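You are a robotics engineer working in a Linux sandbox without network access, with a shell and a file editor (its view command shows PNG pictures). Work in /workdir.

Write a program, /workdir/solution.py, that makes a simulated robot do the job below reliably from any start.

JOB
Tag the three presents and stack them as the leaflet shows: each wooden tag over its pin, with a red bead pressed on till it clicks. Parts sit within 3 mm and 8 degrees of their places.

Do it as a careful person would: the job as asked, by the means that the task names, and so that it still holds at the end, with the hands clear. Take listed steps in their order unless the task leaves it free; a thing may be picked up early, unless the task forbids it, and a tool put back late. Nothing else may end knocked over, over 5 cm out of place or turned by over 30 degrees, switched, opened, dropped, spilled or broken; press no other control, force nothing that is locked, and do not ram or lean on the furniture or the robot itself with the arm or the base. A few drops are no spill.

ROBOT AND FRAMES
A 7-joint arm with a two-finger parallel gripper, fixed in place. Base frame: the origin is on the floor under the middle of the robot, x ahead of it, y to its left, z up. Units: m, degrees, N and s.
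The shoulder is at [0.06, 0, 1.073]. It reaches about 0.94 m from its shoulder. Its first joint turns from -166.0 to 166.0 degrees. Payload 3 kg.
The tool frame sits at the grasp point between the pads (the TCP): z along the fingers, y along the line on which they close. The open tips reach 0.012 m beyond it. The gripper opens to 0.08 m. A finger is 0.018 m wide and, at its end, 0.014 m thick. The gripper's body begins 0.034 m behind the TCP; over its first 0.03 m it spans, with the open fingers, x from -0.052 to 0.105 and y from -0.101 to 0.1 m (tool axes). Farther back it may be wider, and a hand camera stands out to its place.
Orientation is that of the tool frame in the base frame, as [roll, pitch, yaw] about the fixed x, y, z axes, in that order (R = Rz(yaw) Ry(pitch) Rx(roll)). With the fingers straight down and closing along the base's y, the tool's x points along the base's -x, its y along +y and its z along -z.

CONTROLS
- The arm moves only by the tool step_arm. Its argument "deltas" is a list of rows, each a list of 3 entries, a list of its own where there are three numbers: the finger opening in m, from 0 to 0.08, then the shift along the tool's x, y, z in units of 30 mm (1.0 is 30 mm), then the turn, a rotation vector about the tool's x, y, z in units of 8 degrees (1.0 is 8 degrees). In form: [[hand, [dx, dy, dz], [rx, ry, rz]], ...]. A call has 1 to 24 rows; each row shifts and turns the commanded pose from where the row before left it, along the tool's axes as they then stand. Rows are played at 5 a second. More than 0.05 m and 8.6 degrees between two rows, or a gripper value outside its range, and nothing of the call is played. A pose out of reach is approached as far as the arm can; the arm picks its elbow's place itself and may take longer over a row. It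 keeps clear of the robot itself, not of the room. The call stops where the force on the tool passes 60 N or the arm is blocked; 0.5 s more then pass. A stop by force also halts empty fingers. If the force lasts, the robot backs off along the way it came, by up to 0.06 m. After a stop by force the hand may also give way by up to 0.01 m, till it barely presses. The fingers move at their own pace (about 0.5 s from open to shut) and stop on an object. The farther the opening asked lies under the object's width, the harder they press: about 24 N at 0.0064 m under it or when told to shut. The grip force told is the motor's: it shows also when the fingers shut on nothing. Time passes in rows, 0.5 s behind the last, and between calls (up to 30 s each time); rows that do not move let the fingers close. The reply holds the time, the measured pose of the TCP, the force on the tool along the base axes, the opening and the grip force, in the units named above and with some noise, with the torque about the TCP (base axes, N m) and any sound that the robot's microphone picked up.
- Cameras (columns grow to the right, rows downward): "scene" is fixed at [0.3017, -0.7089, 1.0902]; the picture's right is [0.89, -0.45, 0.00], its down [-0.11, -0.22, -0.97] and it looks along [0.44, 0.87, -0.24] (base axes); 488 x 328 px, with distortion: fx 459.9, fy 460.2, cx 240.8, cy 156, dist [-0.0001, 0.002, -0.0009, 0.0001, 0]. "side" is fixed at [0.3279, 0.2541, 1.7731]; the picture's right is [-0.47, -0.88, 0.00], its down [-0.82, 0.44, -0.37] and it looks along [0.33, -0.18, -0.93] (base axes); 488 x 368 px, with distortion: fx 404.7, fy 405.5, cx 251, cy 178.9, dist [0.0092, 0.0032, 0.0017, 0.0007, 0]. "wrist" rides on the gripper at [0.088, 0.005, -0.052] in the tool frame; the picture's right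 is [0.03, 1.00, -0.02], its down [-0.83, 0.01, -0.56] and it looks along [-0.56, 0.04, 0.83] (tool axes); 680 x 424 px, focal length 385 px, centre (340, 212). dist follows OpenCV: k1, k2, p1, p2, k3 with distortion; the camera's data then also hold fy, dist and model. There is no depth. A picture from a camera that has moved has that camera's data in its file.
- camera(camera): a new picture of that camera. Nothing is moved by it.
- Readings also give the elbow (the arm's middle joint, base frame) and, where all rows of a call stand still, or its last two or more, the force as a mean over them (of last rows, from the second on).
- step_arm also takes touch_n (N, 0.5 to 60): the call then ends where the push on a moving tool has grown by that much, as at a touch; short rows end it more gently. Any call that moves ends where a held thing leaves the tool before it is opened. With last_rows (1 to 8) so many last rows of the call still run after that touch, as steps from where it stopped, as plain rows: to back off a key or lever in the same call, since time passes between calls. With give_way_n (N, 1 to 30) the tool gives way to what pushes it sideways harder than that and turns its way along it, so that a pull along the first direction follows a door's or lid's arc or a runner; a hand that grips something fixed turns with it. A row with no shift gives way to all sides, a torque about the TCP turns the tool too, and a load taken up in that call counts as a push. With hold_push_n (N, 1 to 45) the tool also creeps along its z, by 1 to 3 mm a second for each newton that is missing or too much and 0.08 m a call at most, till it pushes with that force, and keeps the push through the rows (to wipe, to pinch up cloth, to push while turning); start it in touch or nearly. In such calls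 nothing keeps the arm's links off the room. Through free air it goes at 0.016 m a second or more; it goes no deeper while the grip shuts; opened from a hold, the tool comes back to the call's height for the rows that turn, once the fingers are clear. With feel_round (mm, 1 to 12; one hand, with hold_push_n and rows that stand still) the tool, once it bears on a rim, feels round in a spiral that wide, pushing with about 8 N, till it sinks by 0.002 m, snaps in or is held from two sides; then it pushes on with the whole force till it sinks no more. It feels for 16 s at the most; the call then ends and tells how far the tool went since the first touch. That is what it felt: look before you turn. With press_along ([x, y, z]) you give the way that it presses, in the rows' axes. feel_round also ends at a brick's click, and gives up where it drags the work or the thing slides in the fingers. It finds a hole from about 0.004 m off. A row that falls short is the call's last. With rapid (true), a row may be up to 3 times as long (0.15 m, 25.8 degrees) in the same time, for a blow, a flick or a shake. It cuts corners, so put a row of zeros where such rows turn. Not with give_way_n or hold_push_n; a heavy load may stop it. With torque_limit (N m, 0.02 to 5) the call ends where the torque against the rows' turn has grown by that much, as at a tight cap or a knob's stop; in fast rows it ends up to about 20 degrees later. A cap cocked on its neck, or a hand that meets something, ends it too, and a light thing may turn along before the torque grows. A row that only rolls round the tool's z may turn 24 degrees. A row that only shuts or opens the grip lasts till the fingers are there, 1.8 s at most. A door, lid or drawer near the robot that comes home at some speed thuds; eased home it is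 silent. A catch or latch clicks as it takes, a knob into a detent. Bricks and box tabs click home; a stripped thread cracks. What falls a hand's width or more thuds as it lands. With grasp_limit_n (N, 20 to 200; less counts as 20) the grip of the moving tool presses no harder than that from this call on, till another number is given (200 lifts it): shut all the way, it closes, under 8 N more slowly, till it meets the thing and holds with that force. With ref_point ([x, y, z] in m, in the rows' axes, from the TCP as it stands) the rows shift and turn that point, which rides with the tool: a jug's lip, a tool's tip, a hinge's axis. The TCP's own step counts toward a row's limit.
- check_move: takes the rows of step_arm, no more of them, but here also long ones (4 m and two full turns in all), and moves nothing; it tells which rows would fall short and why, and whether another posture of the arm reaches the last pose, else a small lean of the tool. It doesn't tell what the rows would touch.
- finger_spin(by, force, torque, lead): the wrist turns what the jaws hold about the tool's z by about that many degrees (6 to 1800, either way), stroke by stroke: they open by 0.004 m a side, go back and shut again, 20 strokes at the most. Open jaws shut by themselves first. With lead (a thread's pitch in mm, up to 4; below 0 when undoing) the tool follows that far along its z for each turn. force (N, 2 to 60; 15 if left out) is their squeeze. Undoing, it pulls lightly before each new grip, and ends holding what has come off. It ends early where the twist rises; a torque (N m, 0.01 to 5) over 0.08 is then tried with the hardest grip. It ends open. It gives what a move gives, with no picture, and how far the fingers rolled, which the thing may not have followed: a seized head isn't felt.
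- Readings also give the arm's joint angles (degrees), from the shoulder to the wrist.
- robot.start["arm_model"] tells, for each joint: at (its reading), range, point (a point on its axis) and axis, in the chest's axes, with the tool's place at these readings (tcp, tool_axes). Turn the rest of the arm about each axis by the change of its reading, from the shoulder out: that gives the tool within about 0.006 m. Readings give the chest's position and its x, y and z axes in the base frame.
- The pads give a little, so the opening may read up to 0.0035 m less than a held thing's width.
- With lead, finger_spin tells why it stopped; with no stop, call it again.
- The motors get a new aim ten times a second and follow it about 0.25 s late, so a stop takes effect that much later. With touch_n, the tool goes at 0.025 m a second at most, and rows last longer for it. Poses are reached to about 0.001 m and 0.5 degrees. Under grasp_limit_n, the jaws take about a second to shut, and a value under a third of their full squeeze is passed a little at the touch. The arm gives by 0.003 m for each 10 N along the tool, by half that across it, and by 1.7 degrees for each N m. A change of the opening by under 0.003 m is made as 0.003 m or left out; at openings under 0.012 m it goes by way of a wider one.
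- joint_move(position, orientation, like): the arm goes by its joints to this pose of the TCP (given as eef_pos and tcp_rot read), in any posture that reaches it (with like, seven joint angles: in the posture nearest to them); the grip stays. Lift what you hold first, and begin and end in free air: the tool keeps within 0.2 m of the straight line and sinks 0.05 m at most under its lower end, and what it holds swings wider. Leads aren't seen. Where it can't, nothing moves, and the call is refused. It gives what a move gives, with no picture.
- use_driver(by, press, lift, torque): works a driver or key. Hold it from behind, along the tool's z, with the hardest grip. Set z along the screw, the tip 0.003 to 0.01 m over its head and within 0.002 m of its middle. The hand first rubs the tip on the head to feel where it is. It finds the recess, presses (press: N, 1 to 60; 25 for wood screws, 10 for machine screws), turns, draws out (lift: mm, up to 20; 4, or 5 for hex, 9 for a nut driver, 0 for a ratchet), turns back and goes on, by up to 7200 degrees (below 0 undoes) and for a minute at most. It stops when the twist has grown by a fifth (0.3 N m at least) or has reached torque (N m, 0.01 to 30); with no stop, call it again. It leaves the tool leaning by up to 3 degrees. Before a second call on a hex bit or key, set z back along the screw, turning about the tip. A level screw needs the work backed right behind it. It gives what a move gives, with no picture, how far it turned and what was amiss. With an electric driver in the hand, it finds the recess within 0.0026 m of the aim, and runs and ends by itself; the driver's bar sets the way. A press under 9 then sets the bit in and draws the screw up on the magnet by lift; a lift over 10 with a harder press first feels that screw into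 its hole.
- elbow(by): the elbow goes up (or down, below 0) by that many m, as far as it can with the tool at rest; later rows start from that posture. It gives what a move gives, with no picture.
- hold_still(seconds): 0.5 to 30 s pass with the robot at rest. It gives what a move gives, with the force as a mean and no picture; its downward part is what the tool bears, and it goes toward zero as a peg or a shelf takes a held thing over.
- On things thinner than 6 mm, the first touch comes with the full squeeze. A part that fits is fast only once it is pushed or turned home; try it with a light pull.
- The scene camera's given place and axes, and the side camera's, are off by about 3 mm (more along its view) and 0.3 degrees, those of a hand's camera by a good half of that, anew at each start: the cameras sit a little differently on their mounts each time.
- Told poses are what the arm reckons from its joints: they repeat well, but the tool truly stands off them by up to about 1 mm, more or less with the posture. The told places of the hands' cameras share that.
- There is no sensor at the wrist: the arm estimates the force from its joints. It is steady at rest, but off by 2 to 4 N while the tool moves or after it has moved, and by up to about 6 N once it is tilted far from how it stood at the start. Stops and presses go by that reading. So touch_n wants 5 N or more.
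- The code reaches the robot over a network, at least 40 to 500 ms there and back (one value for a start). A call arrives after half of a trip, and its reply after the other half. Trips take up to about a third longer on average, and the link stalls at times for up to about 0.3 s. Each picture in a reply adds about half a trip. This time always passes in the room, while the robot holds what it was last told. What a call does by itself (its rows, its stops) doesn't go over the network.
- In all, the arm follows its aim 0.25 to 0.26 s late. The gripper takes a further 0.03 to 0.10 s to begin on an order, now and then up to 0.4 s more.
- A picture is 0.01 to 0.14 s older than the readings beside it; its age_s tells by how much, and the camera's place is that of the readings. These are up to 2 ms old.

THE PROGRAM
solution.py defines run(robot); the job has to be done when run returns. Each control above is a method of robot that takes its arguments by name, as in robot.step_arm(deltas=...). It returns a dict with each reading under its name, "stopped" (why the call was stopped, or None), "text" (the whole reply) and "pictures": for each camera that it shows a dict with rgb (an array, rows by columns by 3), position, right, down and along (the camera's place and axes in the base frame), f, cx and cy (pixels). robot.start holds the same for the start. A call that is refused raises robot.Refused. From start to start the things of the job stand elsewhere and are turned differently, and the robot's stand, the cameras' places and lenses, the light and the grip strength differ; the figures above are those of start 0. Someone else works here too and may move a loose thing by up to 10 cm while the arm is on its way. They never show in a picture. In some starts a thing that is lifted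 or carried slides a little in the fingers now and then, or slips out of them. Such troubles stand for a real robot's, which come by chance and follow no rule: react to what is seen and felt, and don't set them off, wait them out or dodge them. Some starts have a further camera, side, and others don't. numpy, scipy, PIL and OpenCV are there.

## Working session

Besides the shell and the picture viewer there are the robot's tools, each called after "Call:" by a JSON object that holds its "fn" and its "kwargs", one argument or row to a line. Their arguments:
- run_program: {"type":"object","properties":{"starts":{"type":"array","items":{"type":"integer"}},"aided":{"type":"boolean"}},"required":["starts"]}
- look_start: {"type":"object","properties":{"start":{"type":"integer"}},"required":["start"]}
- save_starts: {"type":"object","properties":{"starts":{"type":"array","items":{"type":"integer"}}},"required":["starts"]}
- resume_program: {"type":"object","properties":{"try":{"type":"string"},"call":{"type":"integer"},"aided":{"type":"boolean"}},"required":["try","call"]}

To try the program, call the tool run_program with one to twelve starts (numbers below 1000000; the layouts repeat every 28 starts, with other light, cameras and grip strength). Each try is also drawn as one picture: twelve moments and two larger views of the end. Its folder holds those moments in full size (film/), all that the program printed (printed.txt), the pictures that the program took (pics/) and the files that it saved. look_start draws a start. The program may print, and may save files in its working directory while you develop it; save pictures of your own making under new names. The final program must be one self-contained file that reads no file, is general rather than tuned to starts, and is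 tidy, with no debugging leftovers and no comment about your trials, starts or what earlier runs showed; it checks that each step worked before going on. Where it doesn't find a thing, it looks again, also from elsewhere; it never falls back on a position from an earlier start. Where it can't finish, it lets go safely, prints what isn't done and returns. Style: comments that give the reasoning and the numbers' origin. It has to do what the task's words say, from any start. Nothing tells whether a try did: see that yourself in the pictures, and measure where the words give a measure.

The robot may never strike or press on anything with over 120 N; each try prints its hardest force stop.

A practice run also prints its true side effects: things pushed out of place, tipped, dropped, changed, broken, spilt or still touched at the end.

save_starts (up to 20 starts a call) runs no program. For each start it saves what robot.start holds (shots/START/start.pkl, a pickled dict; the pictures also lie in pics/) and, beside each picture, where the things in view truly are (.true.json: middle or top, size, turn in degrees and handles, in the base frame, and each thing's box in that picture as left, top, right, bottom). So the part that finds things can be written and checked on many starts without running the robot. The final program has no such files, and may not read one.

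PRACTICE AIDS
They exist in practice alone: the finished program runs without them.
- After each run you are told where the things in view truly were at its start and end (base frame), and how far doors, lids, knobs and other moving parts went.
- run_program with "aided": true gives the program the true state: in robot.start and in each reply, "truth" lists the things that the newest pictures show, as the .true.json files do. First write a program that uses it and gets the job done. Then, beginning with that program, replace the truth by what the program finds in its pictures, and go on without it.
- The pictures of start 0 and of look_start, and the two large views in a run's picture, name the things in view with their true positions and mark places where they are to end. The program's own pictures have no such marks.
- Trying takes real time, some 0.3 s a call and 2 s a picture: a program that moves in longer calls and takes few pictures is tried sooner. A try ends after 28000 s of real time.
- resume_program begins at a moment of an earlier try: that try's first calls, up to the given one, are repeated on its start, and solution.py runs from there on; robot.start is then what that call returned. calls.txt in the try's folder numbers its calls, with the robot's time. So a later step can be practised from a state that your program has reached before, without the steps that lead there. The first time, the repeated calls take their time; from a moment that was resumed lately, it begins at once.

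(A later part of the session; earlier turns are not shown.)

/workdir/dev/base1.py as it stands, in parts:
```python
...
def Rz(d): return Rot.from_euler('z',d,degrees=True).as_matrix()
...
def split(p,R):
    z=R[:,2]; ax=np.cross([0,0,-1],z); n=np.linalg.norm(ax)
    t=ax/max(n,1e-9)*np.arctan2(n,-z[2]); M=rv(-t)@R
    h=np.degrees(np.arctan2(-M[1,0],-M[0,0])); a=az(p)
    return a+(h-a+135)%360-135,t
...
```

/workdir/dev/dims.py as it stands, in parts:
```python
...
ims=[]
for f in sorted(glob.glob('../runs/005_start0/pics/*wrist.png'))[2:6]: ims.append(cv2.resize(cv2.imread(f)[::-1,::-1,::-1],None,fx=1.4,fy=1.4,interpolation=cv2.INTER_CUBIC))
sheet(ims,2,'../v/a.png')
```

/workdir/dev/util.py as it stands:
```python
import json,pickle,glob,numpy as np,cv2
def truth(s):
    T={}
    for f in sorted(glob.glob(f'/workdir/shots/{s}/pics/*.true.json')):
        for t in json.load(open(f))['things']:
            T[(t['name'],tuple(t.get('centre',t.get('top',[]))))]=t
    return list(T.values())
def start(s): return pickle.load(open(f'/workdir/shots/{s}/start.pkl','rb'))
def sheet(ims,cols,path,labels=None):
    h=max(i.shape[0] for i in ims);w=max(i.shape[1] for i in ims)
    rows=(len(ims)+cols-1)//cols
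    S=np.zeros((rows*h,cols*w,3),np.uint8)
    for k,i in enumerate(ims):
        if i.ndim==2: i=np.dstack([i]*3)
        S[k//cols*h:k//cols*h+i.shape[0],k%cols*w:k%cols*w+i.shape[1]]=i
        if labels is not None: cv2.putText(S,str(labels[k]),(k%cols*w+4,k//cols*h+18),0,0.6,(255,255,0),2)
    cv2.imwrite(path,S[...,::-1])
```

View /workdir/v/a.png

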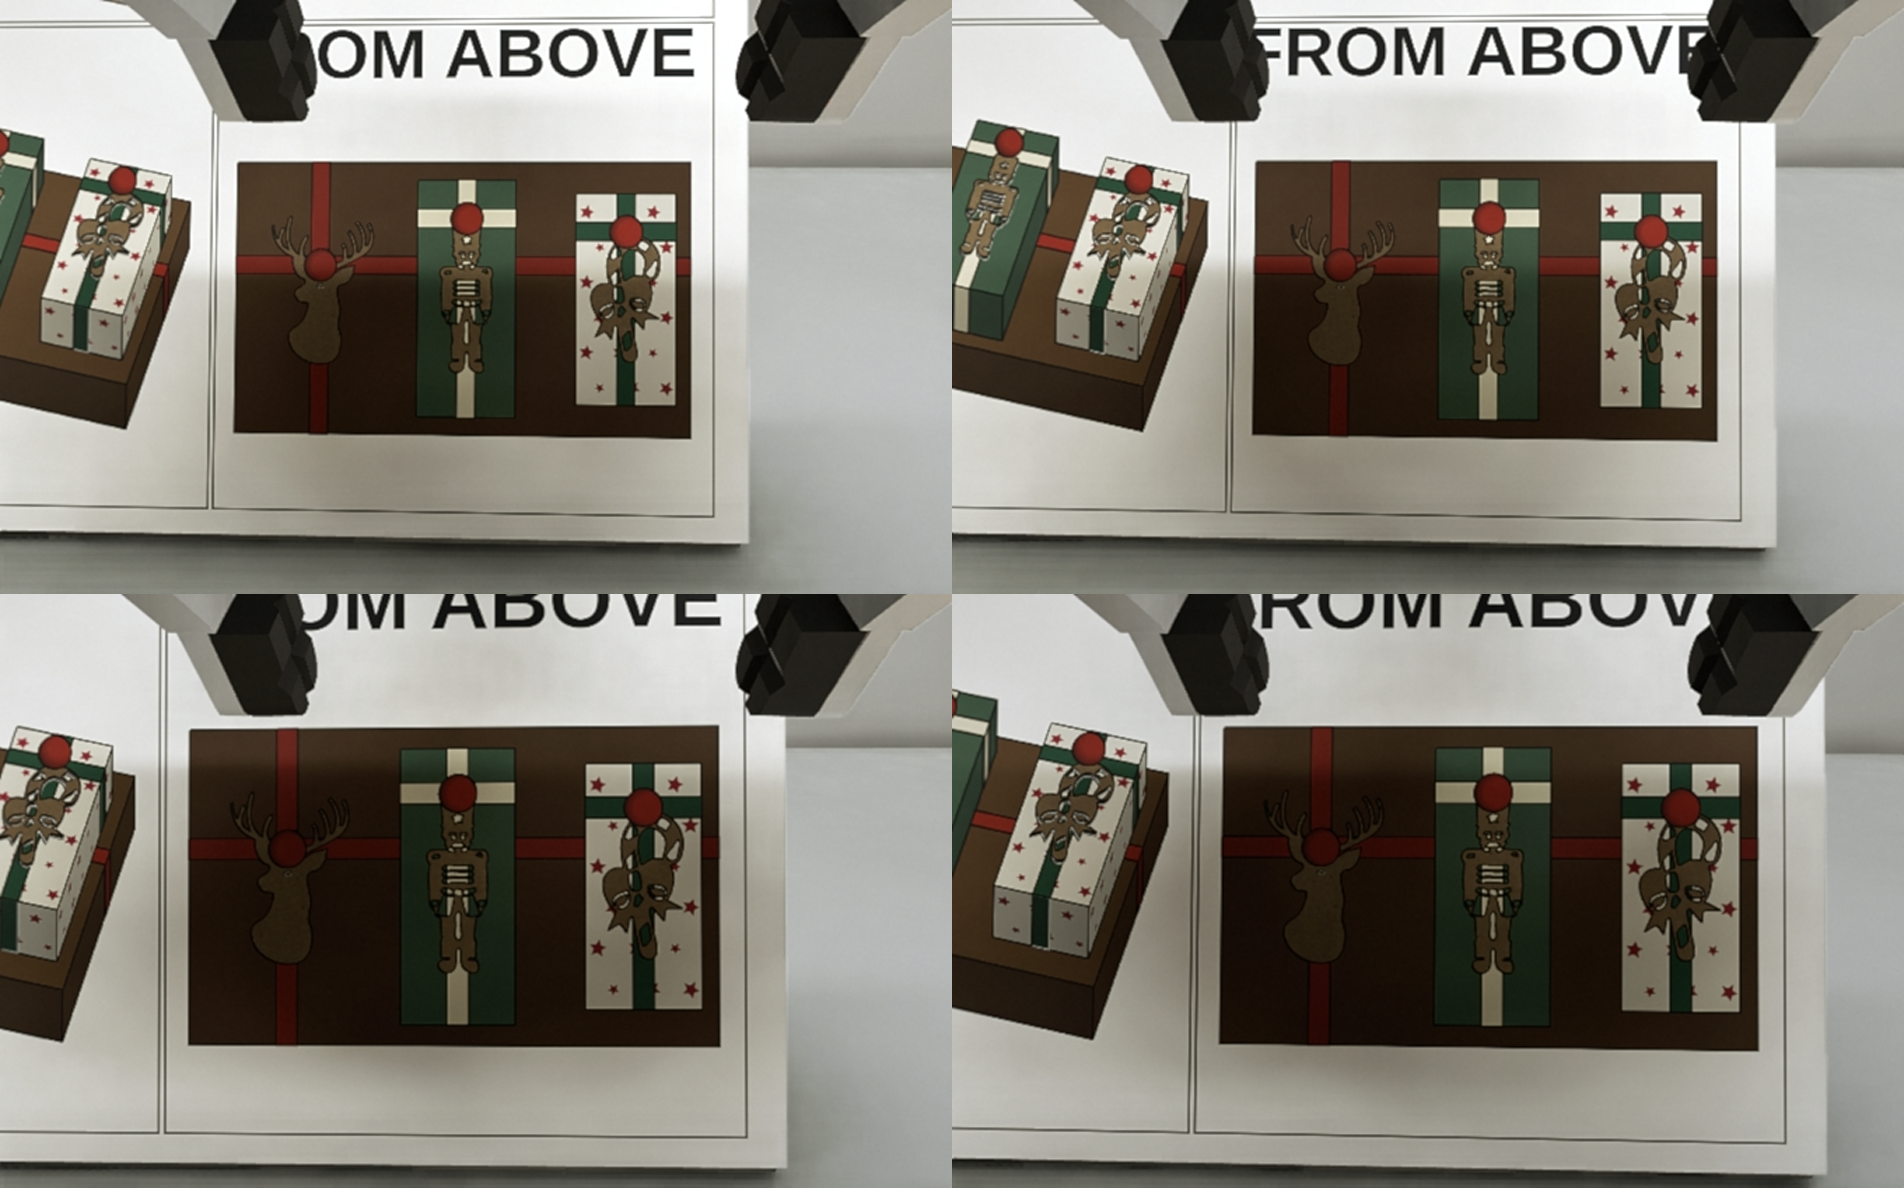

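```bash
cd /workdir/dev; cat > plan.py <<'E'
from util import *
from scipy.ndimage import map_coordinates as mc
fs=sorted(glob.glob('../runs/005_start0/pics/*wrist.png'))[2:6]
Q=[[[238,162],[691,162],[690,438],[234,432]],[[1257-952,160],[1717-952,161],[1717-952,441],[1253-952,435]],[[190,730-594],[719,726-594],[720,1047-594],[188,1045-594]],[[1224-952,727-594],[1757-952,726-594],[1758-952,1050-594],[1219-952,1043-594]]]
out=[]
for f,q in zip(fs,Q):
    im=cv2.imread(f)[::-1,::-1].copy();q=(np.float32(q)+.5)/1.4-.5
    dst=np.float32([[-125,-75],[125,-75],[125,75],[-125,75]])*6+[810,510]
    for it in range(3):
        H=cv2.getPerspectiveTransform(np.float32(q),np.float32(dst));w=cv2.warpPerspective(im,H,(1620,1020),flags=cv2.INTER_CUBIC);g=w.mean(2)
        L=[]
        for k in range(4):
            a,b=dst[k],dst[(k+1)%4];t=(b-a)/np.linalg.norm(b-a);n=np.array([t[1],-t[0]]);P=[]
            for u in np.linspace(.05,.95,40):
                p=a+(b-a)*u;s=np.arange(-12,13);v=mc(g,(p+s[:,None]*n).T[::-1],order=1);d=np.maximum(np.gradient(v),0)**2;P.append(p+n*(d@s)/d.sum())
            vx,vy,x,y=cv2.fitLine(np.float32(P),cv2.DIST_HUBER,0,.01,.01).ravel();L.append(np.cross([x,y,1],[x+vx*100,y+vy*100,1]))
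        C=np.array([np.cross(L[k-1],L[k]) for k in range(4)]);C=C[:,:2]/C[:,2:]
        q=cv2.perspectiveTransform(C[None],np.linalg.inv(H))[0]
    out.append(w.astype(float))
w=np.mean(out,0);cv2.imwrite('../v/plan.png',np.uint8(255*(w/255)**.6))
def edges(v,off):
    d=np.linalg.norm(np.gradient(v,axis=0),axis=1)
    return [round(float((i+(d[i-1]-d[i+1])/2/(d[i-1]-2*d[i]+d[i+1])-off)/6),1) for i in range(3,len(d)-3) if d[i]==d[i-3:i+4].max() and d[i]>3.5]
print('x at y=-55',edges(w[510+54*6:510+56*6].mean(0),810))
print('x at y=45',edges(w[510-47*6:510-45*6].mean(0),810))
for x in (-110,-15,2,70,108): print('y at x',x,[-e for e in edges(w[:,810+x*6-5:810+x*6+5].mean(1),510)])
E
python3 plan.py
```

```text
x at y=-55 [-124.9, -82.5, -73.4, -23.6, -1.8, 7.6, 9.0, 29.3, 63.0, 84.7, 86.1, 95.1, 116.5, 124.9]
x at y=45 [-124.9, -83.6, -82.5, -73.4, -72.4, -25.5, -23.9, -5.7, -4.2, 12.0, 29.7, 31.1, 63.1, 65.9, 68.5, 70.3, 84.6, 95.1, 102.0, 104.5, 106.1, 116.5, 117.8, 125.0]
y at x -110 [81.0, 80.4, 75.0, 23.5, 22.5, 13.4, -75.0]
y at x -15 [75.0, 65.5, 64.4, 48.5, 39.1, 37.5, -64.5, -74.8]
y at x 2 [75.0, 64.9, 52.9, 51.4, 35.6, 33.3, 32.0, 30.3, 29.1, 25.7, 23.4, 22.3, 20.1, 18.6, 10.6, 9.4, 8.0, 6.6, 5.0, 3.6, 2.2, 1.0, -0.6, -1.8, -3.8, -5.2, -13.4, -16.3, -24.1, -25.3, -38.6, -64.8, -75.2]
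y at x 70 [75.0, 57.1, 50.7, 48.6, 46.7, 44.1, 42.2, 31.6, 10.4, 8.8, 6.2, -25.9, -26.5, -28.0, -29.6, -32.4, -57.3, -75.0]
y at x 108 [80.1, 75.0, 58.5, 57.1, 48.0, 46.9, 42.2, 31.5, 29.7, 28.7, 26.1, 25.5, 16.4, 15.7, 13.3, -7.3, -8.4, -9.6, -10.9, -49.0, -50.3, -57.2, -75.0]
```

View /workdir/v/plan.png

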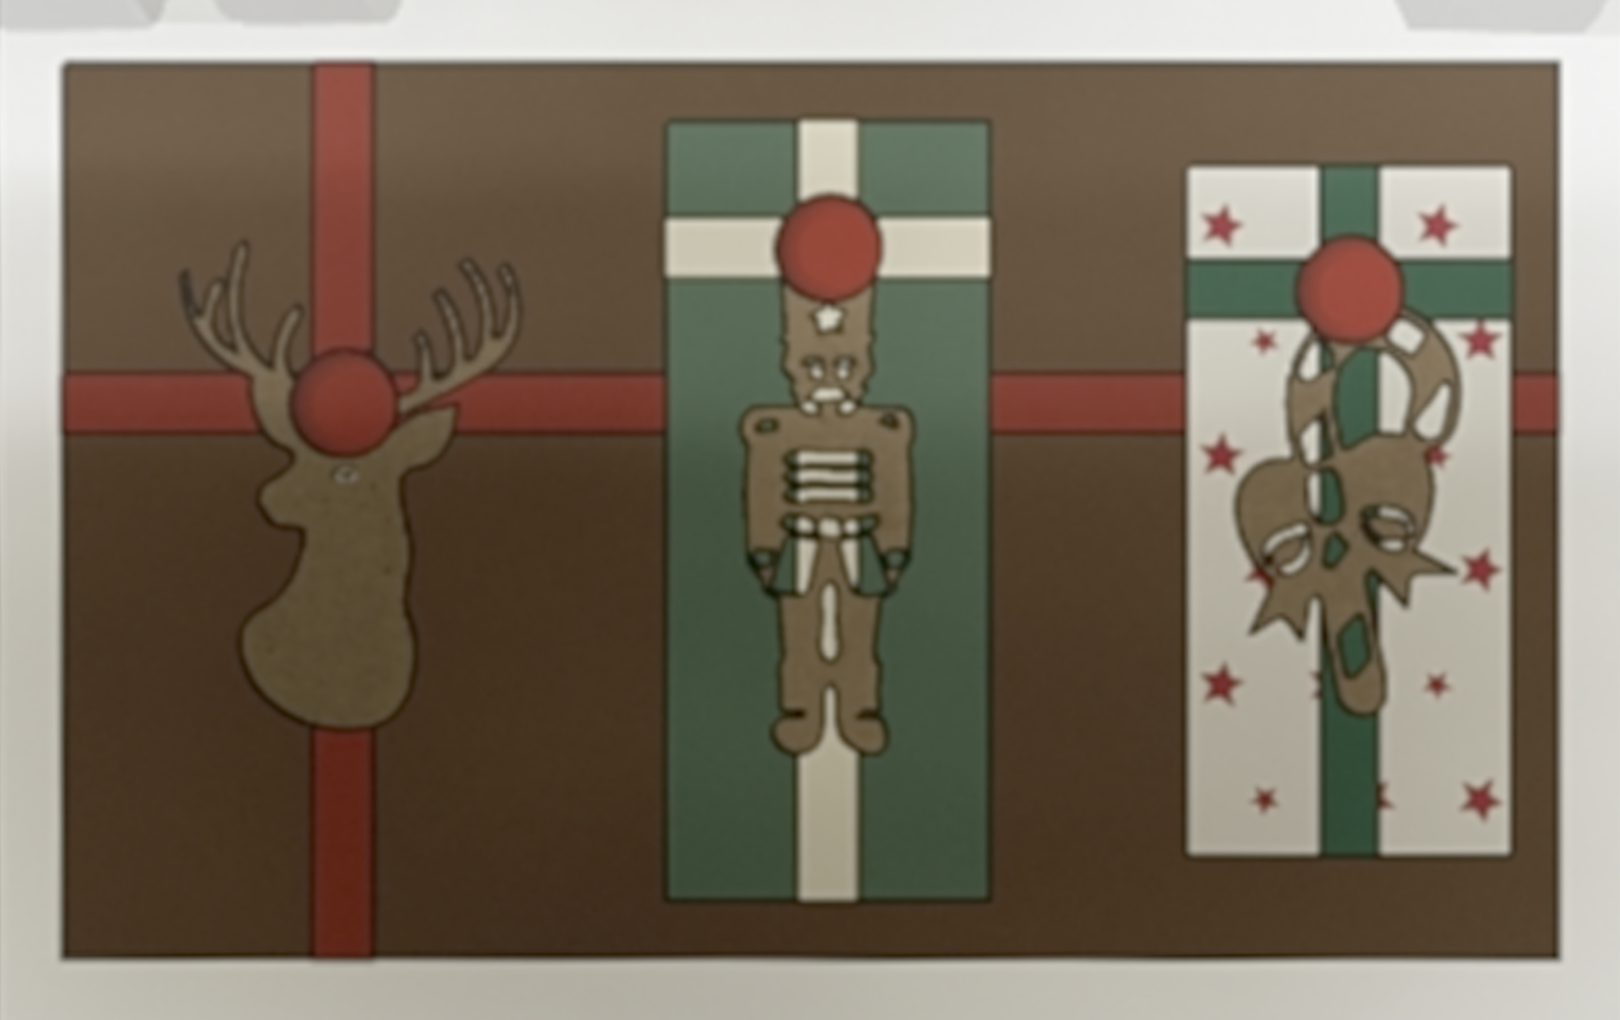

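```bash
cd /workdir/dev; cat > z.py <<'E'
from util import *
from base1 import *
def proj(pic,X):
    d=X-pic['position'];return np.array([d@pic['right'],d@pic['down']])/(d@pic['along'])*pic['f']+[pic['cx'],pic['cy']]
ims=[]
for r in ('2','58'):
  P=pickle.load(open(f'../runs/007_start{r}/pics.pkl','rb'));T=truth(2)
  for i,k,o in ((10,0,[-78,18,24]),(24,1,[0,44,24]),(25,1,[0,44,24]),(37,2,[0,37,24]),(46,3,[0,13,1]),(56,4,[0,40,1]),(66,5,[0,34,1]),(70,6,[0,0,1])):
    u=proj(P[i]['pic'],T[k]['centre']+Rz(T[k]['yaw'])@o*.00093)
    ims.append(cv2.resize(np.uint8(255*(cv2.getRectSubPix(P[i]['pic']['rgb'],(61,61),tuple(np.round(u)))/255)**.7),None,fx=7,fy=7,interpolation=cv2.INTER_NEAREST))
sheet(ims,4,'../v/a.png')
E
python3 z.py
```

```text
(no output)
```

View /workdir/v/a.png

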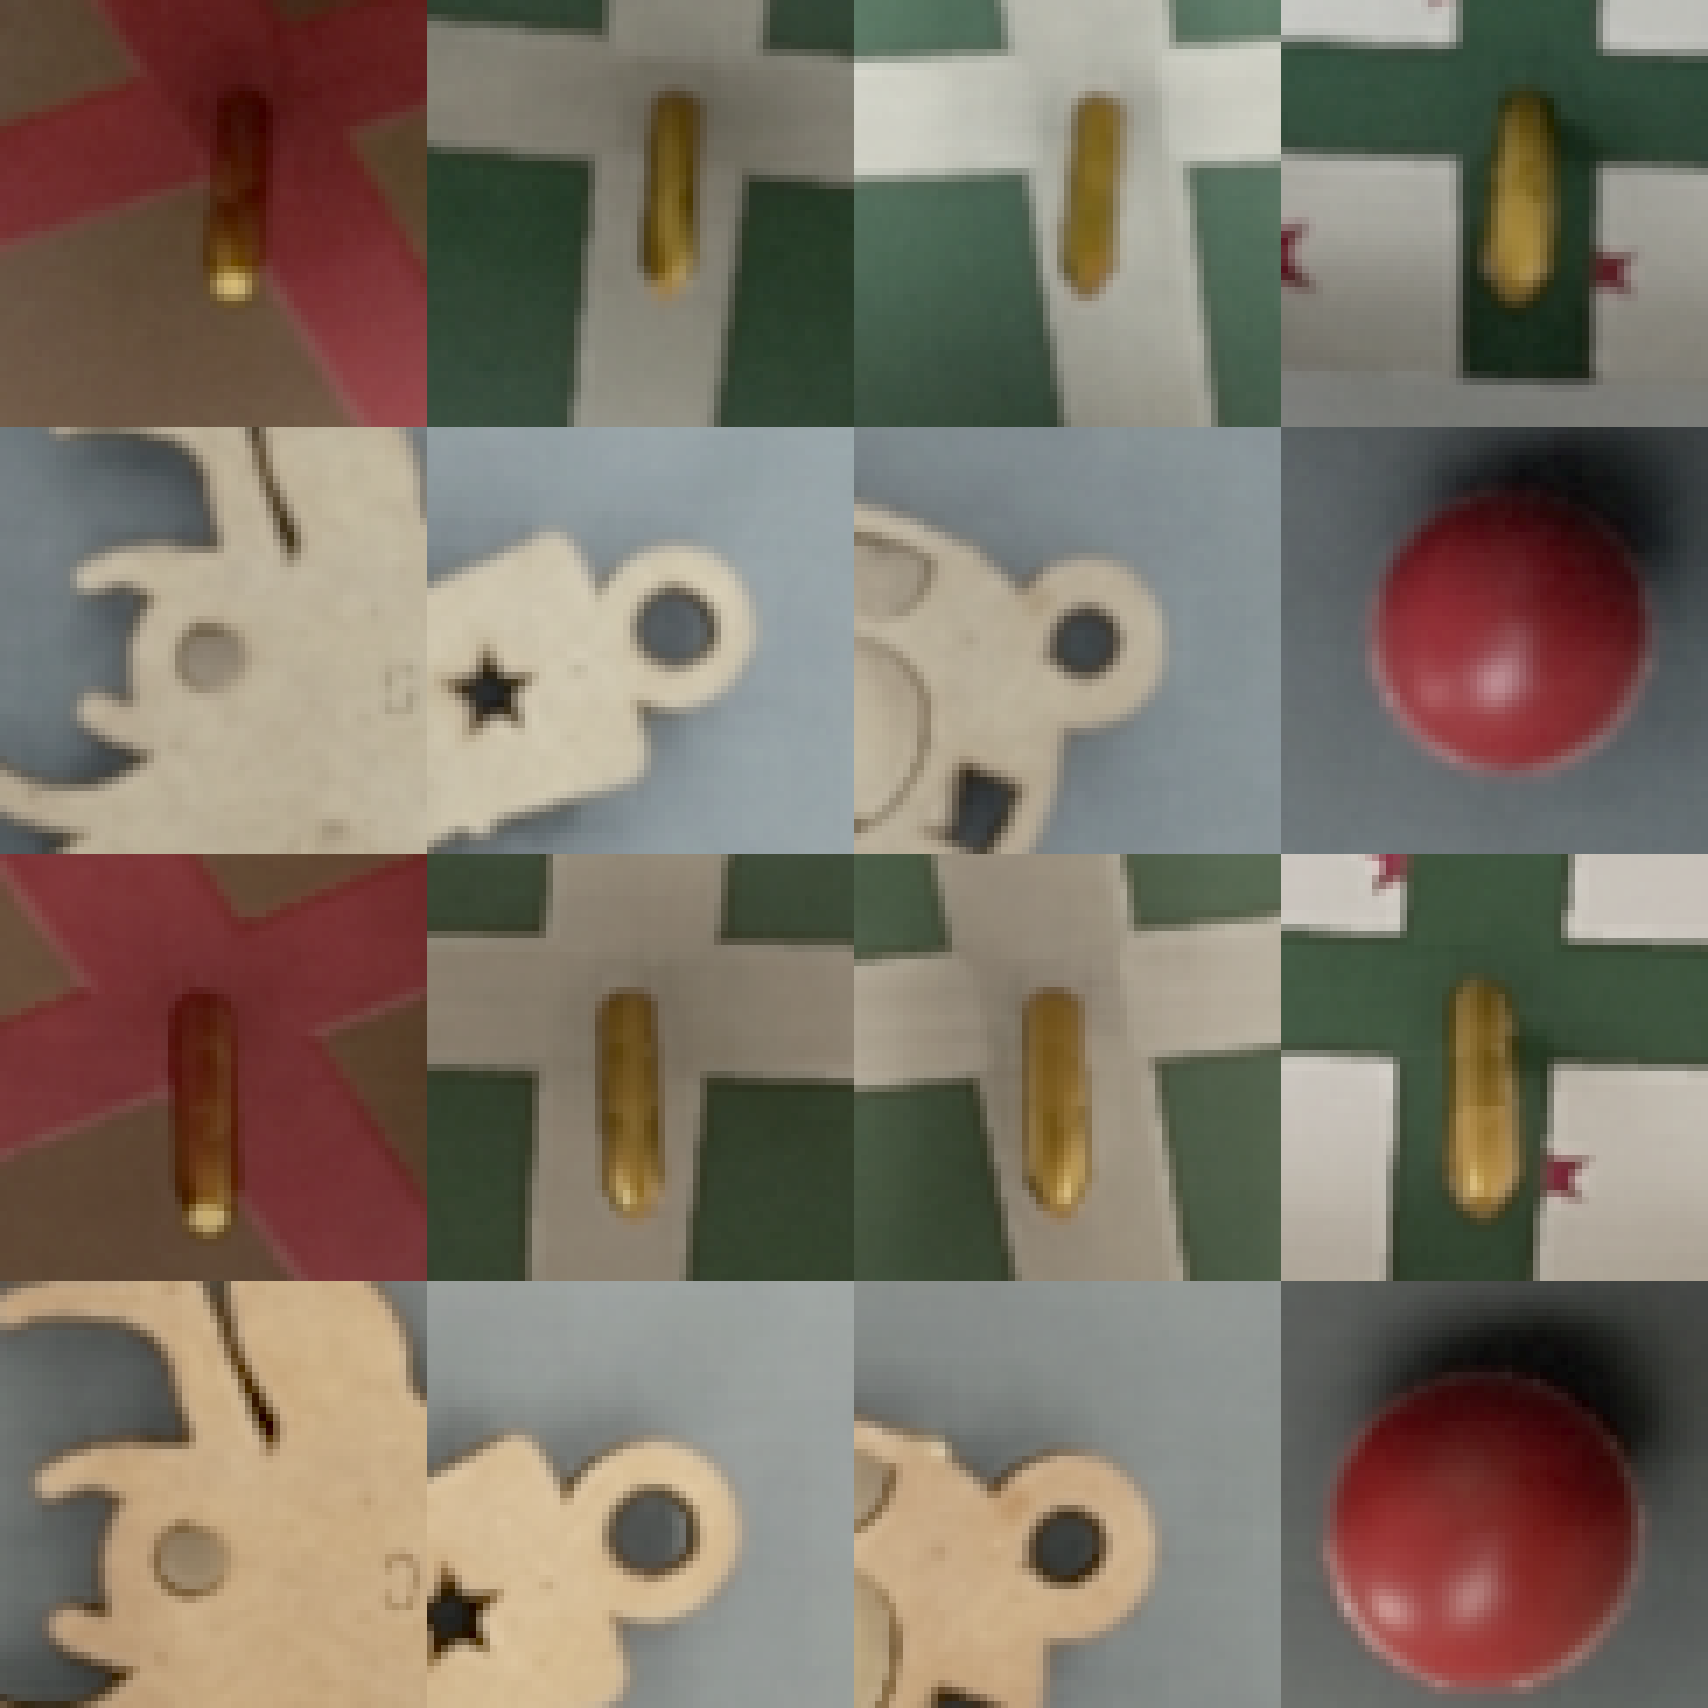

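```bash
mkdir -p /workdir/dev/p; cd /workdir/dev; cat > p/10_geom.py <<'E'
import itertools

import cv2
import numpy as np
from scipy import fft, ndimage
from scipy.spatial.transform import Rotation

MM = 0.001
UP = np.array([0.0, 0.0, 1.0])


# ---------------------------------------------------------------- geometry
# Poses are 4 x 4 matrices; lengths are in m and angles in degrees.

def pose(position=(0, 0, 0), rotation=None):
    result = np.eye(4)
    result[:3, 3] = position
    if rotation is not None:
        result[:3, :3] = rotation
    return result


def rot(vector):
    """The matrix of a rotation vector given in degrees."""
    return cv2.Rodrigues(np.radians(np.asarray(vector, float)))[0]


def rot_vector(matrix):
    return Rotation.from_matrix(matrix[:3, :3]).as_rotvec(degrees=True)


def inv(frame):
    return pose(-frame[:3, :3].T @ frame[:3, 3], frame[:3, :3].T)


def apply(frame, points):
    return np.asarray(points) @ frame[:3, :3].T + frame[:3, 3]


def shifted(frame, shift):
    return pose(frame[:3, 3] + shift, frame[:3, :3])


def level_pose(position, yaw):
    return pose(position, rot(UP * yaw))


def yaw_of(frame):
    return np.degrees(np.arctan2(frame[1, 0] - frame[0, 1], frame[0, 0] + frame[1, 1]))


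def tilt_of(frame):
    return np.degrees(np.arccos(np.clip(frame[2, 2], -1, 1)))


def wrap(angle):
    return (angle + 180) % 360 - 180


def norm(vectors):
    return np.linalg.norm(vectors, axis=-1)


def unit(vectors):
    return vectors / np.maximum(norm(vectors), 1e-12)[..., None]


def apart(a, b):
    """Distance and angle between two poses."""
    return norm(a[:3, 3] - b[:3, 3]), norm(rot_vector(inv(a) @ b))


class Block:
    """A box in space: it stands for a thing that hides others or may be hit."""

    def __init__(self, frame, low, high):
        low, high = np.minimum(low, high), np.maximum(low, high)
        self.frame = frame @ pose((low + high) / 2)
        self.half = (high - low) / 2

    def distance(self, points):
        """How far outside the points lie (below 0: inside)."""
        beyond = np.abs(apply(inv(self.frame), points)) - self.half
        return norm(np.maximum(beyond, 0)) + np.minimum(beyond.max(-1), 0)

    def hides(self, eye, points):
        local = inv(self.frame)
        start = apply(local, eye)
        ray = apply(local, points) - start + 1e-12
        a, b = (-self.half - start) / ray, (self.half - start) / ray
        enter, leave = np.minimum(a, b).max(-1), np.maximum(a, b).min(-1)
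        return (enter < leave) & (enter < 1) & (leave > 0)

    def corners(self):
        return apply(self.frame, np.array(list(itertools.product((-1, 1), repeat=3))) * self.half)


E
cat > p/30_vision.py <<'E'
# ---------------------------------------------------------------- shapes

class Shape:
    """The edges by which a part is recognised, at the kit's nominal size.

    An edge sample has a point, a tangent and a direction across the edge. If it
    is `signed`, the colour mix `channel` falls in that direction; else any
    contrast will do. `faces` are the two normals that decide whether it shows.
    """

    def __init__(self, name, low, high, channel):
        self.name = name
        self.low, self.high = np.array(low) * MM, np.array(high) * MM
        self.channel = np.array(channel, np.float32)
        self.samples = []

    def add_edge(self, a, b, across, faces, signed, spacing, radius=0.0):
        a, b = np.array(a, float), np.array(b, float)
        count = max(1, round(norm(b - a) / spacing))
        for share in (np.arange(count) + 0.5) / count:
            self.samples.append(((a + (b - a) * share) * MM, unit(b - a), across, *faces,
                                 signed, radius * MM))

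    def finish(self):
        (self.points, self.tangents, self.across, self.face_a, self.face_b,
         self.signed, self.radius) = (np.array(column) for column in zip(*self.samples))
        # The signed edges of the top face are the pattern that is searched for.
        self.pattern = self.signed & (self.face_a[:, 2] > 0.9)

    def edges(self, eye):
        """Point, tangent, way across and signedness of the edges seen from `eye`."""
        sight = unit(eye - self.points)
        a, b = (sight * self.face_a).sum(1), (sight * self.face_b).sum(1)
        # Marks need a face that isn't seen edge-on; a rounded edge counts only as outline.
        shown = np.where(self.signed, a > 0.25, a * b < 0)
        out = unit(np.cross(self.tangents, sight))
        out *= np.sign((out * self.across).sum(1))[:, None]
        points = self.points + out * self.radius[:, None]
        return points[shown], self.tangents[shown], self.across[shown], self.signed[shown]


class Present(Shape):
    """A box with two crossed ribbons; its origin is the middle of its top."""
    HEIGHT, RIBBON, ROUNDING, PIN = 48.0, 10.0, 1.0, 9.6
    PROUD = 0.3

    def __init__(self, name, size, pin, channel, colours_fit):
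        half = np.array([size[0], size[1], self.HEIGHT]) / 2
        middle = -UP * half[2]
        super().__init__(name, middle - half, middle + half, channel)
        self.pin = np.array([*pin, 0.0]) * MM
        self.colours_fit = colours_fit
        axes = np.eye(3)
        for i, j, si, sj in itertools.product(range(3), range(3), (-1, 1), (-1, 1)):
            if i == j:
                continue
            k = 3 - i - j
            face, side, run = si * axes[i], sj * axes[j], axes[k] * (half[k] - 2)
            if i < j:
                core = middle + face * (half[i] - self.ROUNDING) + side * (half[j] - self.ROUNDING)
                self.add_edge(core - run, core + run, unit(face + side), (face, side),
                              False, 3.0, self.ROUNDING)
            if j < 2 and face[2] >= 0:
                line = (middle + face * (half[i] + self.PROUD) + axes[j] * pin[j]
                        + side * self.RIBBON / 2)
                stretches = [(-run, run)]
                if i == 2:
                    gap = self.RIBBON / 2 + 1
                    stretches = [(-run, axes[k] * (pin[k] - gap)), (axes[k] * (pin[k] + gap), run)]
                for a, b in stretches:
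                    self.add_edge(line + a, line + b, side, (face, face), True, 2.0)
        self.finish()
        marks, across = self.points[self.pattern], self.across[self.pattern]
        self.patches = marks - across * 4 * MM, marks + across * 5 * MM


class Tag(Shape):
    """A flat cut-out; its origin is the middle of its hole, on the upper face."""
    THICKNESS = 3.1

    def __init__(self, name, outlines):
        loops = [np.array(loop.split(), float).reshape(-1, 2) / 10 for loop in outlines.split(";")]
        self.outline = loops[0] * MM
        super().__init__(name, [*loops[0].min(0), -self.THICKNESS], [*loops[0].max(0), 0],
                         (1.0, 0.0, -0.6))
        for loop in loops:
            corners = np.c_[loop, np.zeros(len(loop))]
            for a, b in zip(corners, np.roll(corners, -1, 0)):
                out = unit(np.cross(b - a, UP))
                self.add_edge(a, b, out, (UP, out), True, 1.0)
        self.finish()
        self.patches = self.points - self.across * 0.8 * MM, self.points + self.across * 1.5 * MM

    def edges(self, eye):
        # The cut sides are burnt black, so a side that faces the eye is always darker than
        # the top. Behind the other edges there may be anything.
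        sight = unit(eye - self.points)
        return self.points, self.tangents, self.across, (sight * self.across).sum(1) > 0.1

    @staticmethod
    def colours_fit(wood, around):
        return wood[0] > 1.1 * wood[2] and wood[0] > 1.1 * around[0]


class Bead(Shape):
    """A ball with a flat, bored foot; its origin is the ball's centre."""
    RADIUS, FOOT = 9.0, 7.2

    def __init__(self):
        r = self.RADIUS
        super().__init__("red bead", (-r, -r, -self.FOOT), (r, r, r), (1.0, -0.7, -0.3))
        angles = np.linspace(0, 2 * np.pi, 60, endpoint=False)
        self.circle = np.c_[np.cos(angles), np.sin(angles)]

    def edges(self, eye):
        radius, sight = self.RADIUS * MM, unit(eye)
        first = unit(np.cross(sight, (0.6, 0.8, 0.0)))
        out = self.circle @ np.array([first, np.cross(sight, first)])
        sine = radius / norm(eye)
        rim = radius * (out * np.sqrt(max(1 - sine ** 2, 0)) + sight * sine)
        return rim, np.cross(sight, out), out, np.ones(len(out), bool)


class Board(Shape):
    """The grey work board, darker than the table; its origin is the middle of its top."""

    def __init__(self):
        super().__init__("board", (-380, -145, -9), (380, 145, 0), (-0.5, -0.3, -0.2))
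        corners = np.array([(-1, -1, 0), (1, -1, 0), (1, 1, 0), (-1, 1, 0)]) * self.high / MM
        for a, b in zip(corners, np.roll(corners, -1, 0)):
            self.add_edge(a, b, unit(np.cross(b - a, UP)), (UP, UP), True, norm(b - a) / 60)
        self.finish()
        self.patches = self.points - self.across * 15 * MM, self.points + self.across * 15 * MM

    @staticmethod
    def colours_fit(board, table):
        return table.sum() > board.sum()


E
cat > p/40_view.py <<'E'
# ---------------------------------------------------------------- pictures

def finger_blocks(tool, opening):
    """What the fingers hide: the pads, and the shanks that slant outward above them."""
    blocks = []
    for side in (-1, 1):
        frame = tool @ pose((0, side * opening / 2, 0))
        for low, high in (((-11, -1, -16), (11, 17, 14)), ((-13, 2, -45), (13, 30, -6))):
            blocks.append(Block(frame, *(np.array([low, high]) * (1, side, 1) * MM)))
    return blocks


class Optics:
    """What holds for all wrist pictures of one run."""

    def __init__(self):
        self.correction = np.eye(4)     # from the camera's told pose to its true one
        self.gain = np.ones(3)          # takes out the colour cast
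        self.scale = 0.96               # the kit's size against the nominal one


class View:
    """A picture of the wrist camera, with where camera and fingers were."""

    def __init__(self, picture, tool, opening, optics):
        self.rgb = np.asarray(picture["rgb"])
        axes = np.c_[picture["right"], picture["down"], picture["along"]]
        self.told = pose(picture["position"], Rotation.from_matrix(axes).as_matrix())
        self.f = float(picture["f"])
        self.centre = np.array([picture["cx"], picture["cy"]]) - 0.5    # as a pixel index
        self.size = np.array(self.rgb.shape[1::-1])
        self.tool, self.optics = tool, optics
        self.fingers = finger_blocks(tool, opening)

    @property
    def camera(self):
        return self.told @ self.optics.correction

    def project(self, points):
        local = apply(inv(self.camera), points)
        return self.f * local[..., :2] / np.maximum(local[..., 2:], 1e-4) + self.centre

    def rays(self, pixels):
        local = np.c_[(np.atleast_2d(pixels) - self.centre) / self.f, np.ones(np.size(pixels) // 2)]
        return unit(local @ self.camera[:3, :3].T)

    def shows(self, points, blocks=(), margin=4):
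        pixels = self.project(points)
        shown = ((pixels > margin) & (pixels < self.size - 1 - margin)).all(-1)
        for block in (*self.fingers, *blocks):
            shown &= ~block.hides(self.camera[:3, 3], points)
        return shown

    def colours(self, pixels):
        rows_columns = np.moveaxis(pixels[..., ::-1], -1, 0)
        planes = [ndimage.map_coordinates(self.rgb[..., k], rows_columns, np.float32,
                                          order=1, mode="nearest") for k in range(3)]
        return np.stack(planes, -1) * self.optics.gain

    def flatten(self, plane, reach, step):
        """The picture laid onto the x-y plane of `plane`, and where that is valid."""
        ticks = np.arange(-round(reach / step), round(reach / step) + 1) * step
        x, y = np.meshgrid(ticks, ticks)
        points = apply(plane, np.stack([x, y, np.zeros_like(x)], -1))
        return self.colours(self.project(points)), self.shows(points), ticks


def match_edges(view, shape, frame, reach, blocks):
    """Look for each model edge within `reach` pixels across it.

    Gives, for all edges in sight: where they are in space, how many pixels they
    move for each m of shift, how far off they were found, and if they were.
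    """
    scale, camera = view.optics.scale, view.camera
    points, tangents, across, signed = shape.edges(apply(inv(frame), camera[:3, 3]) / scale)
    points = apply(frame, points * scale)
    shown = view.shows(points, blocks)
    points, signed = points[shown], signed[shown]
    tangents, across = tangents[shown] @ frame[:3, :3].T, across[shown] @ frame[:3, :3].T
    pixels = view.project(points)
    along = unit(view.project(points + tangents * 1e-4) - pixels)
    normal = along[:, ::-1] * (1, -1)
    normal *= np.sign((normal * (view.project(points + across * 1e-4) - pixels)).sum(1))[:, None]

    steps = np.arange(-reach - 2.0, reach + 2.01, 0.5)
    line = pixels[:, None] + normal[:, None] * steps[:, None]
    profile = sum(view.colours(line + along[:, None] * k) for k in (-1, 0, 1)) / 3
    slope = 2 * ndimage.gaussian_filter1d(profile, 1.4, axis=1, order=1, mode="nearest")
    strength = np.where(signed[:, None], -slope @ shape.channel, norm(slope) / np.sqrt(3))
    before, middle, after = strength[:, :-2], strength[:, 1:-1], strength[:, 2:]
    # The threshold lies over the grain and over the soft shadows of the hand.
    floor = 1.2 + 0.012 * profile.mean((1, 2))[:, None]
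    peaks = np.where((middle >= before) & (middle > after) & (middle > floor), middle, 0)
    merit = np.sqrt(peaks) * np.exp(-0.5 * (steps[1:-1] / reach) ** 2)
    best = np.arange(len(points)), merit.argmax(1)
    bend = np.minimum(before[best] - 2 * middle[best] + after[best], -1e-6)
    offset = steps[1:-1][best[1]] + 0.25 * (before[best] - after[best]) / bend
    found = merit[best] > 0

    local = apply(inv(camera), points)
    pull = np.c_[normal, -(normal * local[:, :2]).sum(1) / local[:, 2]] * view.f / local[:, 2:]
    return points, pull @ camera[:3, :3].T, np.where(found, offset, 0), found


class Fit:
    """A fitted pose: `score` is the share of the edges in sight that match."""

    def __init__(self, frame, score, count):
        self.frame, self.score, self.count = frame, score, count


def fit_shape(views, shape, frame, slack, reaches=(8, 5, 3, 2, 2), blocks=(), prior=None,
              calibrate=False):
    """Fit a shape's pose to its edges in the views, by robust Gauss-Newton steps.

    `slack` tells how far the pose may differ from `prior` (three shifts in mm and
    three turns in degrees, base axes). With `calibrate`, the camera's mounting and
    the kit's size are fitted too, and each view may be off by the arm's own error.
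    """
    optics = views[0].optics
    prior = frame if prior is None else prior
    spread = np.r_[np.array(slack[:3]) * MM, slack[3:]]
    if calibrate:
        # The robot's data: mounting off by 1.5 mm (more along the view) and 0.2 degrees,
        # tool poses by up to 1 mm. Sizes differ by some percent.
        spread = np.r_[spread, 0.05, np.array([2, 2, 3]) * MM, [0.25] * 3,
                       [0.2 * MM] * 3 * len(views)]
    for reach in reaches:
        normal, gradient = np.diag(spread ** -2.0), np.zeros(len(spread))
        gradient[:6] = np.r_[prior[:3, 3] - frame[:3, 3], rot_vector(prior @ inv(frame))]
        if calibrate:
            gradient[7:13] = -np.r_[optics.correction[:3, 3], rot_vector(optics.correction)]
        gradient /= spread ** 2
        matches = count = 0
        for k, view in enumerate(views):
            points, pull, offset, found = match_edges(view, shape, frame, reach, blocks)
            arm = points - frame[:3, 3]
            rows = np.zeros((len(points), len(spread)))
            rows[:, :6] = np.c_[pull, np.radians(np.cross(arm, pull))]
            if calibrate:
                axes, eye = view.camera[:3, :3], view.camera[:3, 3]
                rows[:, 6:13] = np.c_[(pull * arm).sum(1) / optics.scale, -pull @ axes,
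                                      -np.radians(np.cross(points - eye, pull)) @ axes]
                rows[:, 13 + 3 * k:16 + 3 * k] = pull
            width = 0.3 * reach + (0.6 if len(views) > 1 else 0)
            weight = found / (1 + (offset / width) ** 2) ** 2
            normal += rows.T @ (rows * weight[:, None])
            gradient += rows.T @ (offset * weight)
            matches += (found & (np.abs(offset) < 1.5)).sum()
            count += len(points)
        step = np.linalg.solve(normal, gradient)
        frame = pose(frame[:3, 3] + step[:3], rot(step[3:6]) @ frame[:3, :3])
        if calibrate:
            optics.scale += step[6]
            optics.correction = optics.correction @ pose(step[7:10], rot(step[10:13]))
    return Fit(frame, matches / max(count, 1), count)


def search_shape(view, shape, plane, reach, step, yaws, keep):
    """The best places for a shape's top pattern on a plane, within `reach` of its origin.

    Edge directions are correlated, not brightness, so shadows and exposure don't count.
    """
    marks = shape.points[shape.pattern, :2] @ (1, 1j) * view.optics.scale / step
    across = shape.across[shape.pattern, :2] @ (1, 1j)
    picture, valid, ticks = view.flatten(plane, reach + np.abs(marks).max() * step, step)
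    mix = picture @ shape.channel / (ndimage.gaussian_filter(picture.mean(2), 2) + 15)
    slope = (ndimage.gaussian_filter(mix, 1, order=(0, 1))
             + 1j * ndimage.gaussian_filter(mix, 1, order=(1, 0)))
    size = fft.next_fast_len(len(ticks))
    field = fft.fft2((-valid * slope / (np.abs(slope) + 0.04)).astype(np.complex64), (size, size))
    best, best_yaw = np.zeros((size, size)), np.zeros((size, size))
    for yaw in yaws:
        turn = np.exp(1j * np.radians(yaw))
        cells = np.round(marks * turn)
        pattern = np.zeros((size, size), np.complex64)
        np.add.at(pattern, (cells.imag.astype(int), cells.real.astype(int)), across * turn)
        score = fft.ifft2(field * np.conj(fft.fft2(pattern))).real / len(marks)
        best_yaw[score > best] = yaw
        best = np.maximum(best, score)
    near = np.abs(ticks) <= reach
    best = best[:len(ticks), :len(ticks)] * np.outer(near, near)
    peaks = np.argwhere((best == ndimage.maximum_filter(best, 5)) & (best > 0.12))
    peaks = sorted(peaks, key=lambda cell: -best[tuple(cell)])[:keep]
    return [plane @ level_pose((ticks[j], ticks[i], 0), best_yaw[i, j]) for i, j in peaks]


E
cat > vis.py <<'E'
import glob as _g
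for _f in ('10_geom','30_vision','40_view'): exec(open(f'/workdir/dev/p/{_f}.py').read())
from util import *
np.set_printoptions(suppress=True,precision=2,linewidth=200)
def load(r):
    P=pickle.load(open(f'/workdir/runs/{r}/pics.pkl','rb'));o=Optics();V=[]
    for p in P:
        v=View(p['pic'],pose(p['p'],p['R']),p['w'],o);v.name=p['name'];v.truth=p['truth'];V.append(v)
    return o,V
def overlay(v,shape,frame,blocks=(),k=2,im=None):
    if im is None: im=cv2.resize(np.uint8(255*(v.rgb/255)**.7),None,fx=k,fy=k,interpolation=cv2.INTER_CUBIC)
    pts,pull,off,found=match_edges(v,shape,frame,2,blocks)
    for u,o,f in zip(v.project(pts),off,found):
        cv2.circle(im,tuple(np.int32(np.round(((u+.5)*k-.5)*16))),14,(0,255,0) if f and abs(o)<.7 else (255,255,0) if f and abs(o)<1.5 else (0,80,255),-1,cv2.LINE_AA,4)
    return im
E
cat > ba.py <<'E'
from vis import *
def mk(): return [Present('brown',(250,150),(-78,18),(.7,-1,.3),None),Present('green',(54,130),(0,44),(.4,.3,.3),None),Present('starry',(54,115),(0,37),(-.4,-.3,-.3),None)]
T=truth(2)
if __name__=='__main__':
 for proud,rnd in ((0.3,1.),(0,1.),(0.3,0.3),(0.3,2.)):
  Present.PROUD=proud;Present.ROUNDING=rnd;print(proud,rnd)
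  for r in ('2','30','58'):
    o,V=load('007_start'+r)
    for sh,t in zip(mk(),T):
        vs=[v for v in V if sh.name in v.name]
        o.correction=np.eye(4);o.scale=.932
        F=level_pose([*t['centre'][:2],t['foot_top_z'][0]+.045],t['yaw'])
        f=fit_shape(vs,sh,F,(9,9,9,1,1,5),(10,8,5,3,3,2,2,2),calibrate=True)
        res=np.concatenate([(lambda m:m[2][m[3]])(match_edges(v,sh,f.frame,2,())) for v in vs])
        print(r,sh.name,'%.3f s=%.4f'%(f.score,o.scale),f.frame[:3,3]*1e3,'%.2f %.2f'%(yaw_of(f.frame),tilt_of(f.frame)),o.correction[:3,3]*1e3,rot_vector(o.correction),'mad %.2f'%np.median(abs(res)))
        if r=='2' and rnd==1 and proud:
            print(np.array([(fit_shape([v],sh,f.frame,(9,9,9,.01,.01,5),(3,2,2,2)).frame-f.frame)[:3,3]*1e3 for v in vs]).T)
E
time python3 ba.py
```

```text
0.3 1.0
2 brown 0.657 s=0.9298 [309.72 388.   797.23] -174.31 0.12 [-0.26 -3.44  2.51] [-0.58 -0.24  0.57] mad 0.93
[[-0.36 -0.18 -0.11 -0.17 -0.02 -0.19 -0.08 -0.04 -0.06  0.29  0.8  -0.14  0.49]
 [ 0.2   0.05  0.33  0.12 -0.12 -0.11 -0.06 -0.09  0.07 -0.31  0.19 -0.45 -0.41]
 [ 0.87  0.13 -0.22  0.32  0.79 -0.04 -0.53 -0.42 -0.15 -0.02 -1.36  0.45  0.28]]
2 green 0.580 s=0.9260 [134.56 502.16 799.15] 170.47 0.59 [ 0.61 -1.65  0.12] [-0.47 -0.54  0.09] mad 1.15
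[[ 0.32 -0.01  0.23 -0.08 -0.09 -0.17  0.02  0.33 -0.16  0.02  0.24  0.17 -0.46]
 [-0.04  0.05 -0.11  0.03  0.02 -0.04 -0.64  0.08 -0.06  0.36 -0.02  0.51  0.13]
 [-0.34 -0.09  0.07  0.23  0.47  0.   -0.81 -0.27 -0.29 -0.5  -0.39 -0.69 -0.33]]
2 starry 0.559 s=0.9449 [  7.27 634.63 799.31] 8.22 0.29 [ 0.57 -2.88 -2.55] [-0.91 -0.51 -0.25] mad 1.20
[[ 0.59  0.05  0.22 -0.1   0.09 -0.31  0.28  0.24 -0.42 -0.26  0.56 -0.1  -0.85]
 [-0.04 -0.08  0.09 -0.   -0.23  0.56  0.13  0.25  0.15  0.18 -0.19  2.5  -0.15]
 [-0.33 -0.06  0.19  0.2  -0.85  0.69  0.92  0.68  0.73  0.8  -0.46 -2.73 -0.79]]
30 brown 0.729 s=0.9299 [309.82 387.38 797.67] -173.89 0.33 [-1.6  -3.42  0.9 ] [-0.43 -0.02  0.01] mad 0.92
30 green 0.563 s=0.9273 [134.88 502.19 798.96] 170.43 0.59 [-0.13 -2.74 -1.06] [-0.56 -0.47  0.01] mad 1.17
30 starry 0.559 s=0.9396 [  7.74 634.39 799.41] 8.18 0.32 [-0.41 -3.41 -3.05] [-0.82 -0.36 -0.24] mad 1.19
58 brown 0.635 s=0.9273 [309.76 387.36 798.31] -173.73 0.40 [-0.35 -1.13  3.82] [ 0.27  0.04 -0.1 ] mad 1.06
58 green 0.589 s=0.9215 [135.07 502.12 798.12] 170.44 1.16 [-0.57 -0.48  4.05] [ 0.65  0.21 -0.  ] mad 1.10
58 starry 0.441 s=0.9273 [  7.2  634.44 799.29] 8.23 0.31 [0.7  0.22 2.72] [ 0.7  -0.17 -0.32] mad 1.59
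0 1.0
2 brown 0.650 s=0.9295 [309.72 388.04 797.33] -174.32 0.17 [-0.26 -3.6   2.49] [-0.61 -0.24  0.58] mad 0.93
2 green 0.585 s=0.9266 [134.56 502.11 799.29] 170.52 0.63 [ 0.57 -2.19 -0.05] [-0.65 -0.52  0.06] mad 1.14
2 starry 0.556 s=0.9391 [  7.29 634.64 799.37] 8.22 0.35 [ 0.54 -2.79 -1.45] [-0.89 -0.5  -0.25] mad 1.16
30 brown 0.702 s=0.9305 [309.8  387.43 797.78] -173.81 0.27 [-1.06 -2.96  0.51] [-0.35 -0.12 -0.09] mad 1.00
30 green 0.556 s=0.9275 [134.89 502.14 799.05] 170.42 0.62 [-0.1  -3.08 -1.15] [-0.67 -0.48  0.01] mad 1.19
30 starry 0.548 s=0.9383 [  7.75 634.4  799.47] 8.19 0.39 [-0.45 -3.48 -2.9 ] [-0.84 -0.35 -0.25] mad 1.22
58 brown 0.637 s=0.9268 [309.81 387.4  798.3 ] -173.70 0.31 [-0.23 -1.22  3.96] [ 0.26  0.02 -0.13] mad 1.07
58 green 0.557 s=0.9191 [134.9  502.13 798.18] 170.43 0.77 [-0.46 -0.35  4.56] [ 0.69  0.17 -0.  ] mad 1.17
58 starry 0.475 s=0.9259 [  7.3  634.41 799.09] 8.15 0.09 [0.68 0.1  3.15] [ 0.69 -0.17 -0.22] mad 1.49
0.3 0.3
2 brown 0.674 s=0.9272 [309.7  388.06 797.19] -174.31 0.21 [-0.32 -3.17  2.72] [-0.54 -0.23  0.57] mad 0.95
2 green 0.581 s=0.9233 [134.6  502.09 799.16] 170.50 0.76 [ 0.4  -1.59  0.02] [-0.47 -0.48  0.09] mad 1.25
2 starry 0.543 s=0.9352 [  7.28 634.68 799.24] 8.22 0.30 [ 0.58 -2.41 -1.21] [-0.79 -0.51 -0.27] mad 1.24
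30 brown 0.728 s=0.9274 [309.88 387.44 797.5 ] -173.91 0.25 [-1.32 -3.37  1.24] [-0.43 -0.07  0.01] mad 0.97
30 green 0.543 s=0.9256 [134.87 502.11 798.91] 170.44 0.73 [-0.21 -2.82 -1.21] [-0.6  -0.45 -0.01] mad 1.26
30 starry 0.535 s=0.9354 [  7.76 634.44 799.23] 8.19 0.50 [-0.5  -3.46 -2.71] [-0.84 -0.33 -0.25] mad 1.25
58 brown 0.637 s=0.9260 [309.77 387.41 798.05] -173.72 0.31 [-0.22 -1.3   3.9 ] [ 0.24  0.02 -0.12] mad 1.08
58 green 0.555 s=0.9203 [134.97 502.14 798.18] 170.40 0.91 [-0.4  -0.56  3.71] [0.59 0.16 0.03] mad 1.11
58 starry 0.482 s=0.9245 [  7.24 634.37 799.22] 8.10 0.14 [0.66 0.18 2.56] [ 0.65 -0.16 -0.17] mad 1.35
0.3 2.0
2 brown 0.677 s=0.9312 [309.71 387.97 797.61] -174.28 0.09 [-0.35 -3.04  2.59] [-0.5  -0.22  0.52] mad 0.93
2 green 0.575 s=0.9266 [134.66 502.22 798.92] 170.26 0.61 [-0.27 -1.92  1.48] [-0.53 -0.26  0.24] mad 1.20
2 starry 0.539 s=0.9505 [  7.22 634.61 799.43] 8.21 0.23 [ 0.38 -2.85 -2.68] [-0.89 -0.45 -0.18] mad 1.14
30 brown 0.718 s=0.9314 [309.81 387.36 798.  ] -173.88 0.36 [-1.76 -3.26  0.94] [-0.4  -0.    0.02] mad 0.88
30 green 0.602 s=0.9308 [134.78 502.13 799.04] 170.43 0.47 [ 0.34 -2.67 -0.64] [-0.51 -0.59 -0.05] mad 1.08
30 starry 0.565 s=0.9430 [  7.73 634.34 799.62] 8.13 0.09 [-0.4  -3.17 -2.93] [-0.73 -0.36 -0.19] mad 1.02
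58 brown 0.620 s=0.9293 [309.81 387.3  798.7 ] -173.74 0.50 [-0.48 -0.88  3.62] [ 0.32  0.06 -0.07] mad 1.03
58 green 0.573 s=0.9285 [135.28 502.02 797.95] 170.52 1.59 [-1.24 -0.88  3.74] [ 0.62  0.41 -0.04] mad 1.12
58 starry 0.446 s=0.9330 [  7.07 634.54 799.57] 8.33 0.69 [0.56 0.48 2.43] [ 0.78 -0.14 -0.43] mad 1.66
real	0m19.019s
user	0m27.170s
sys	0m0.474s
```

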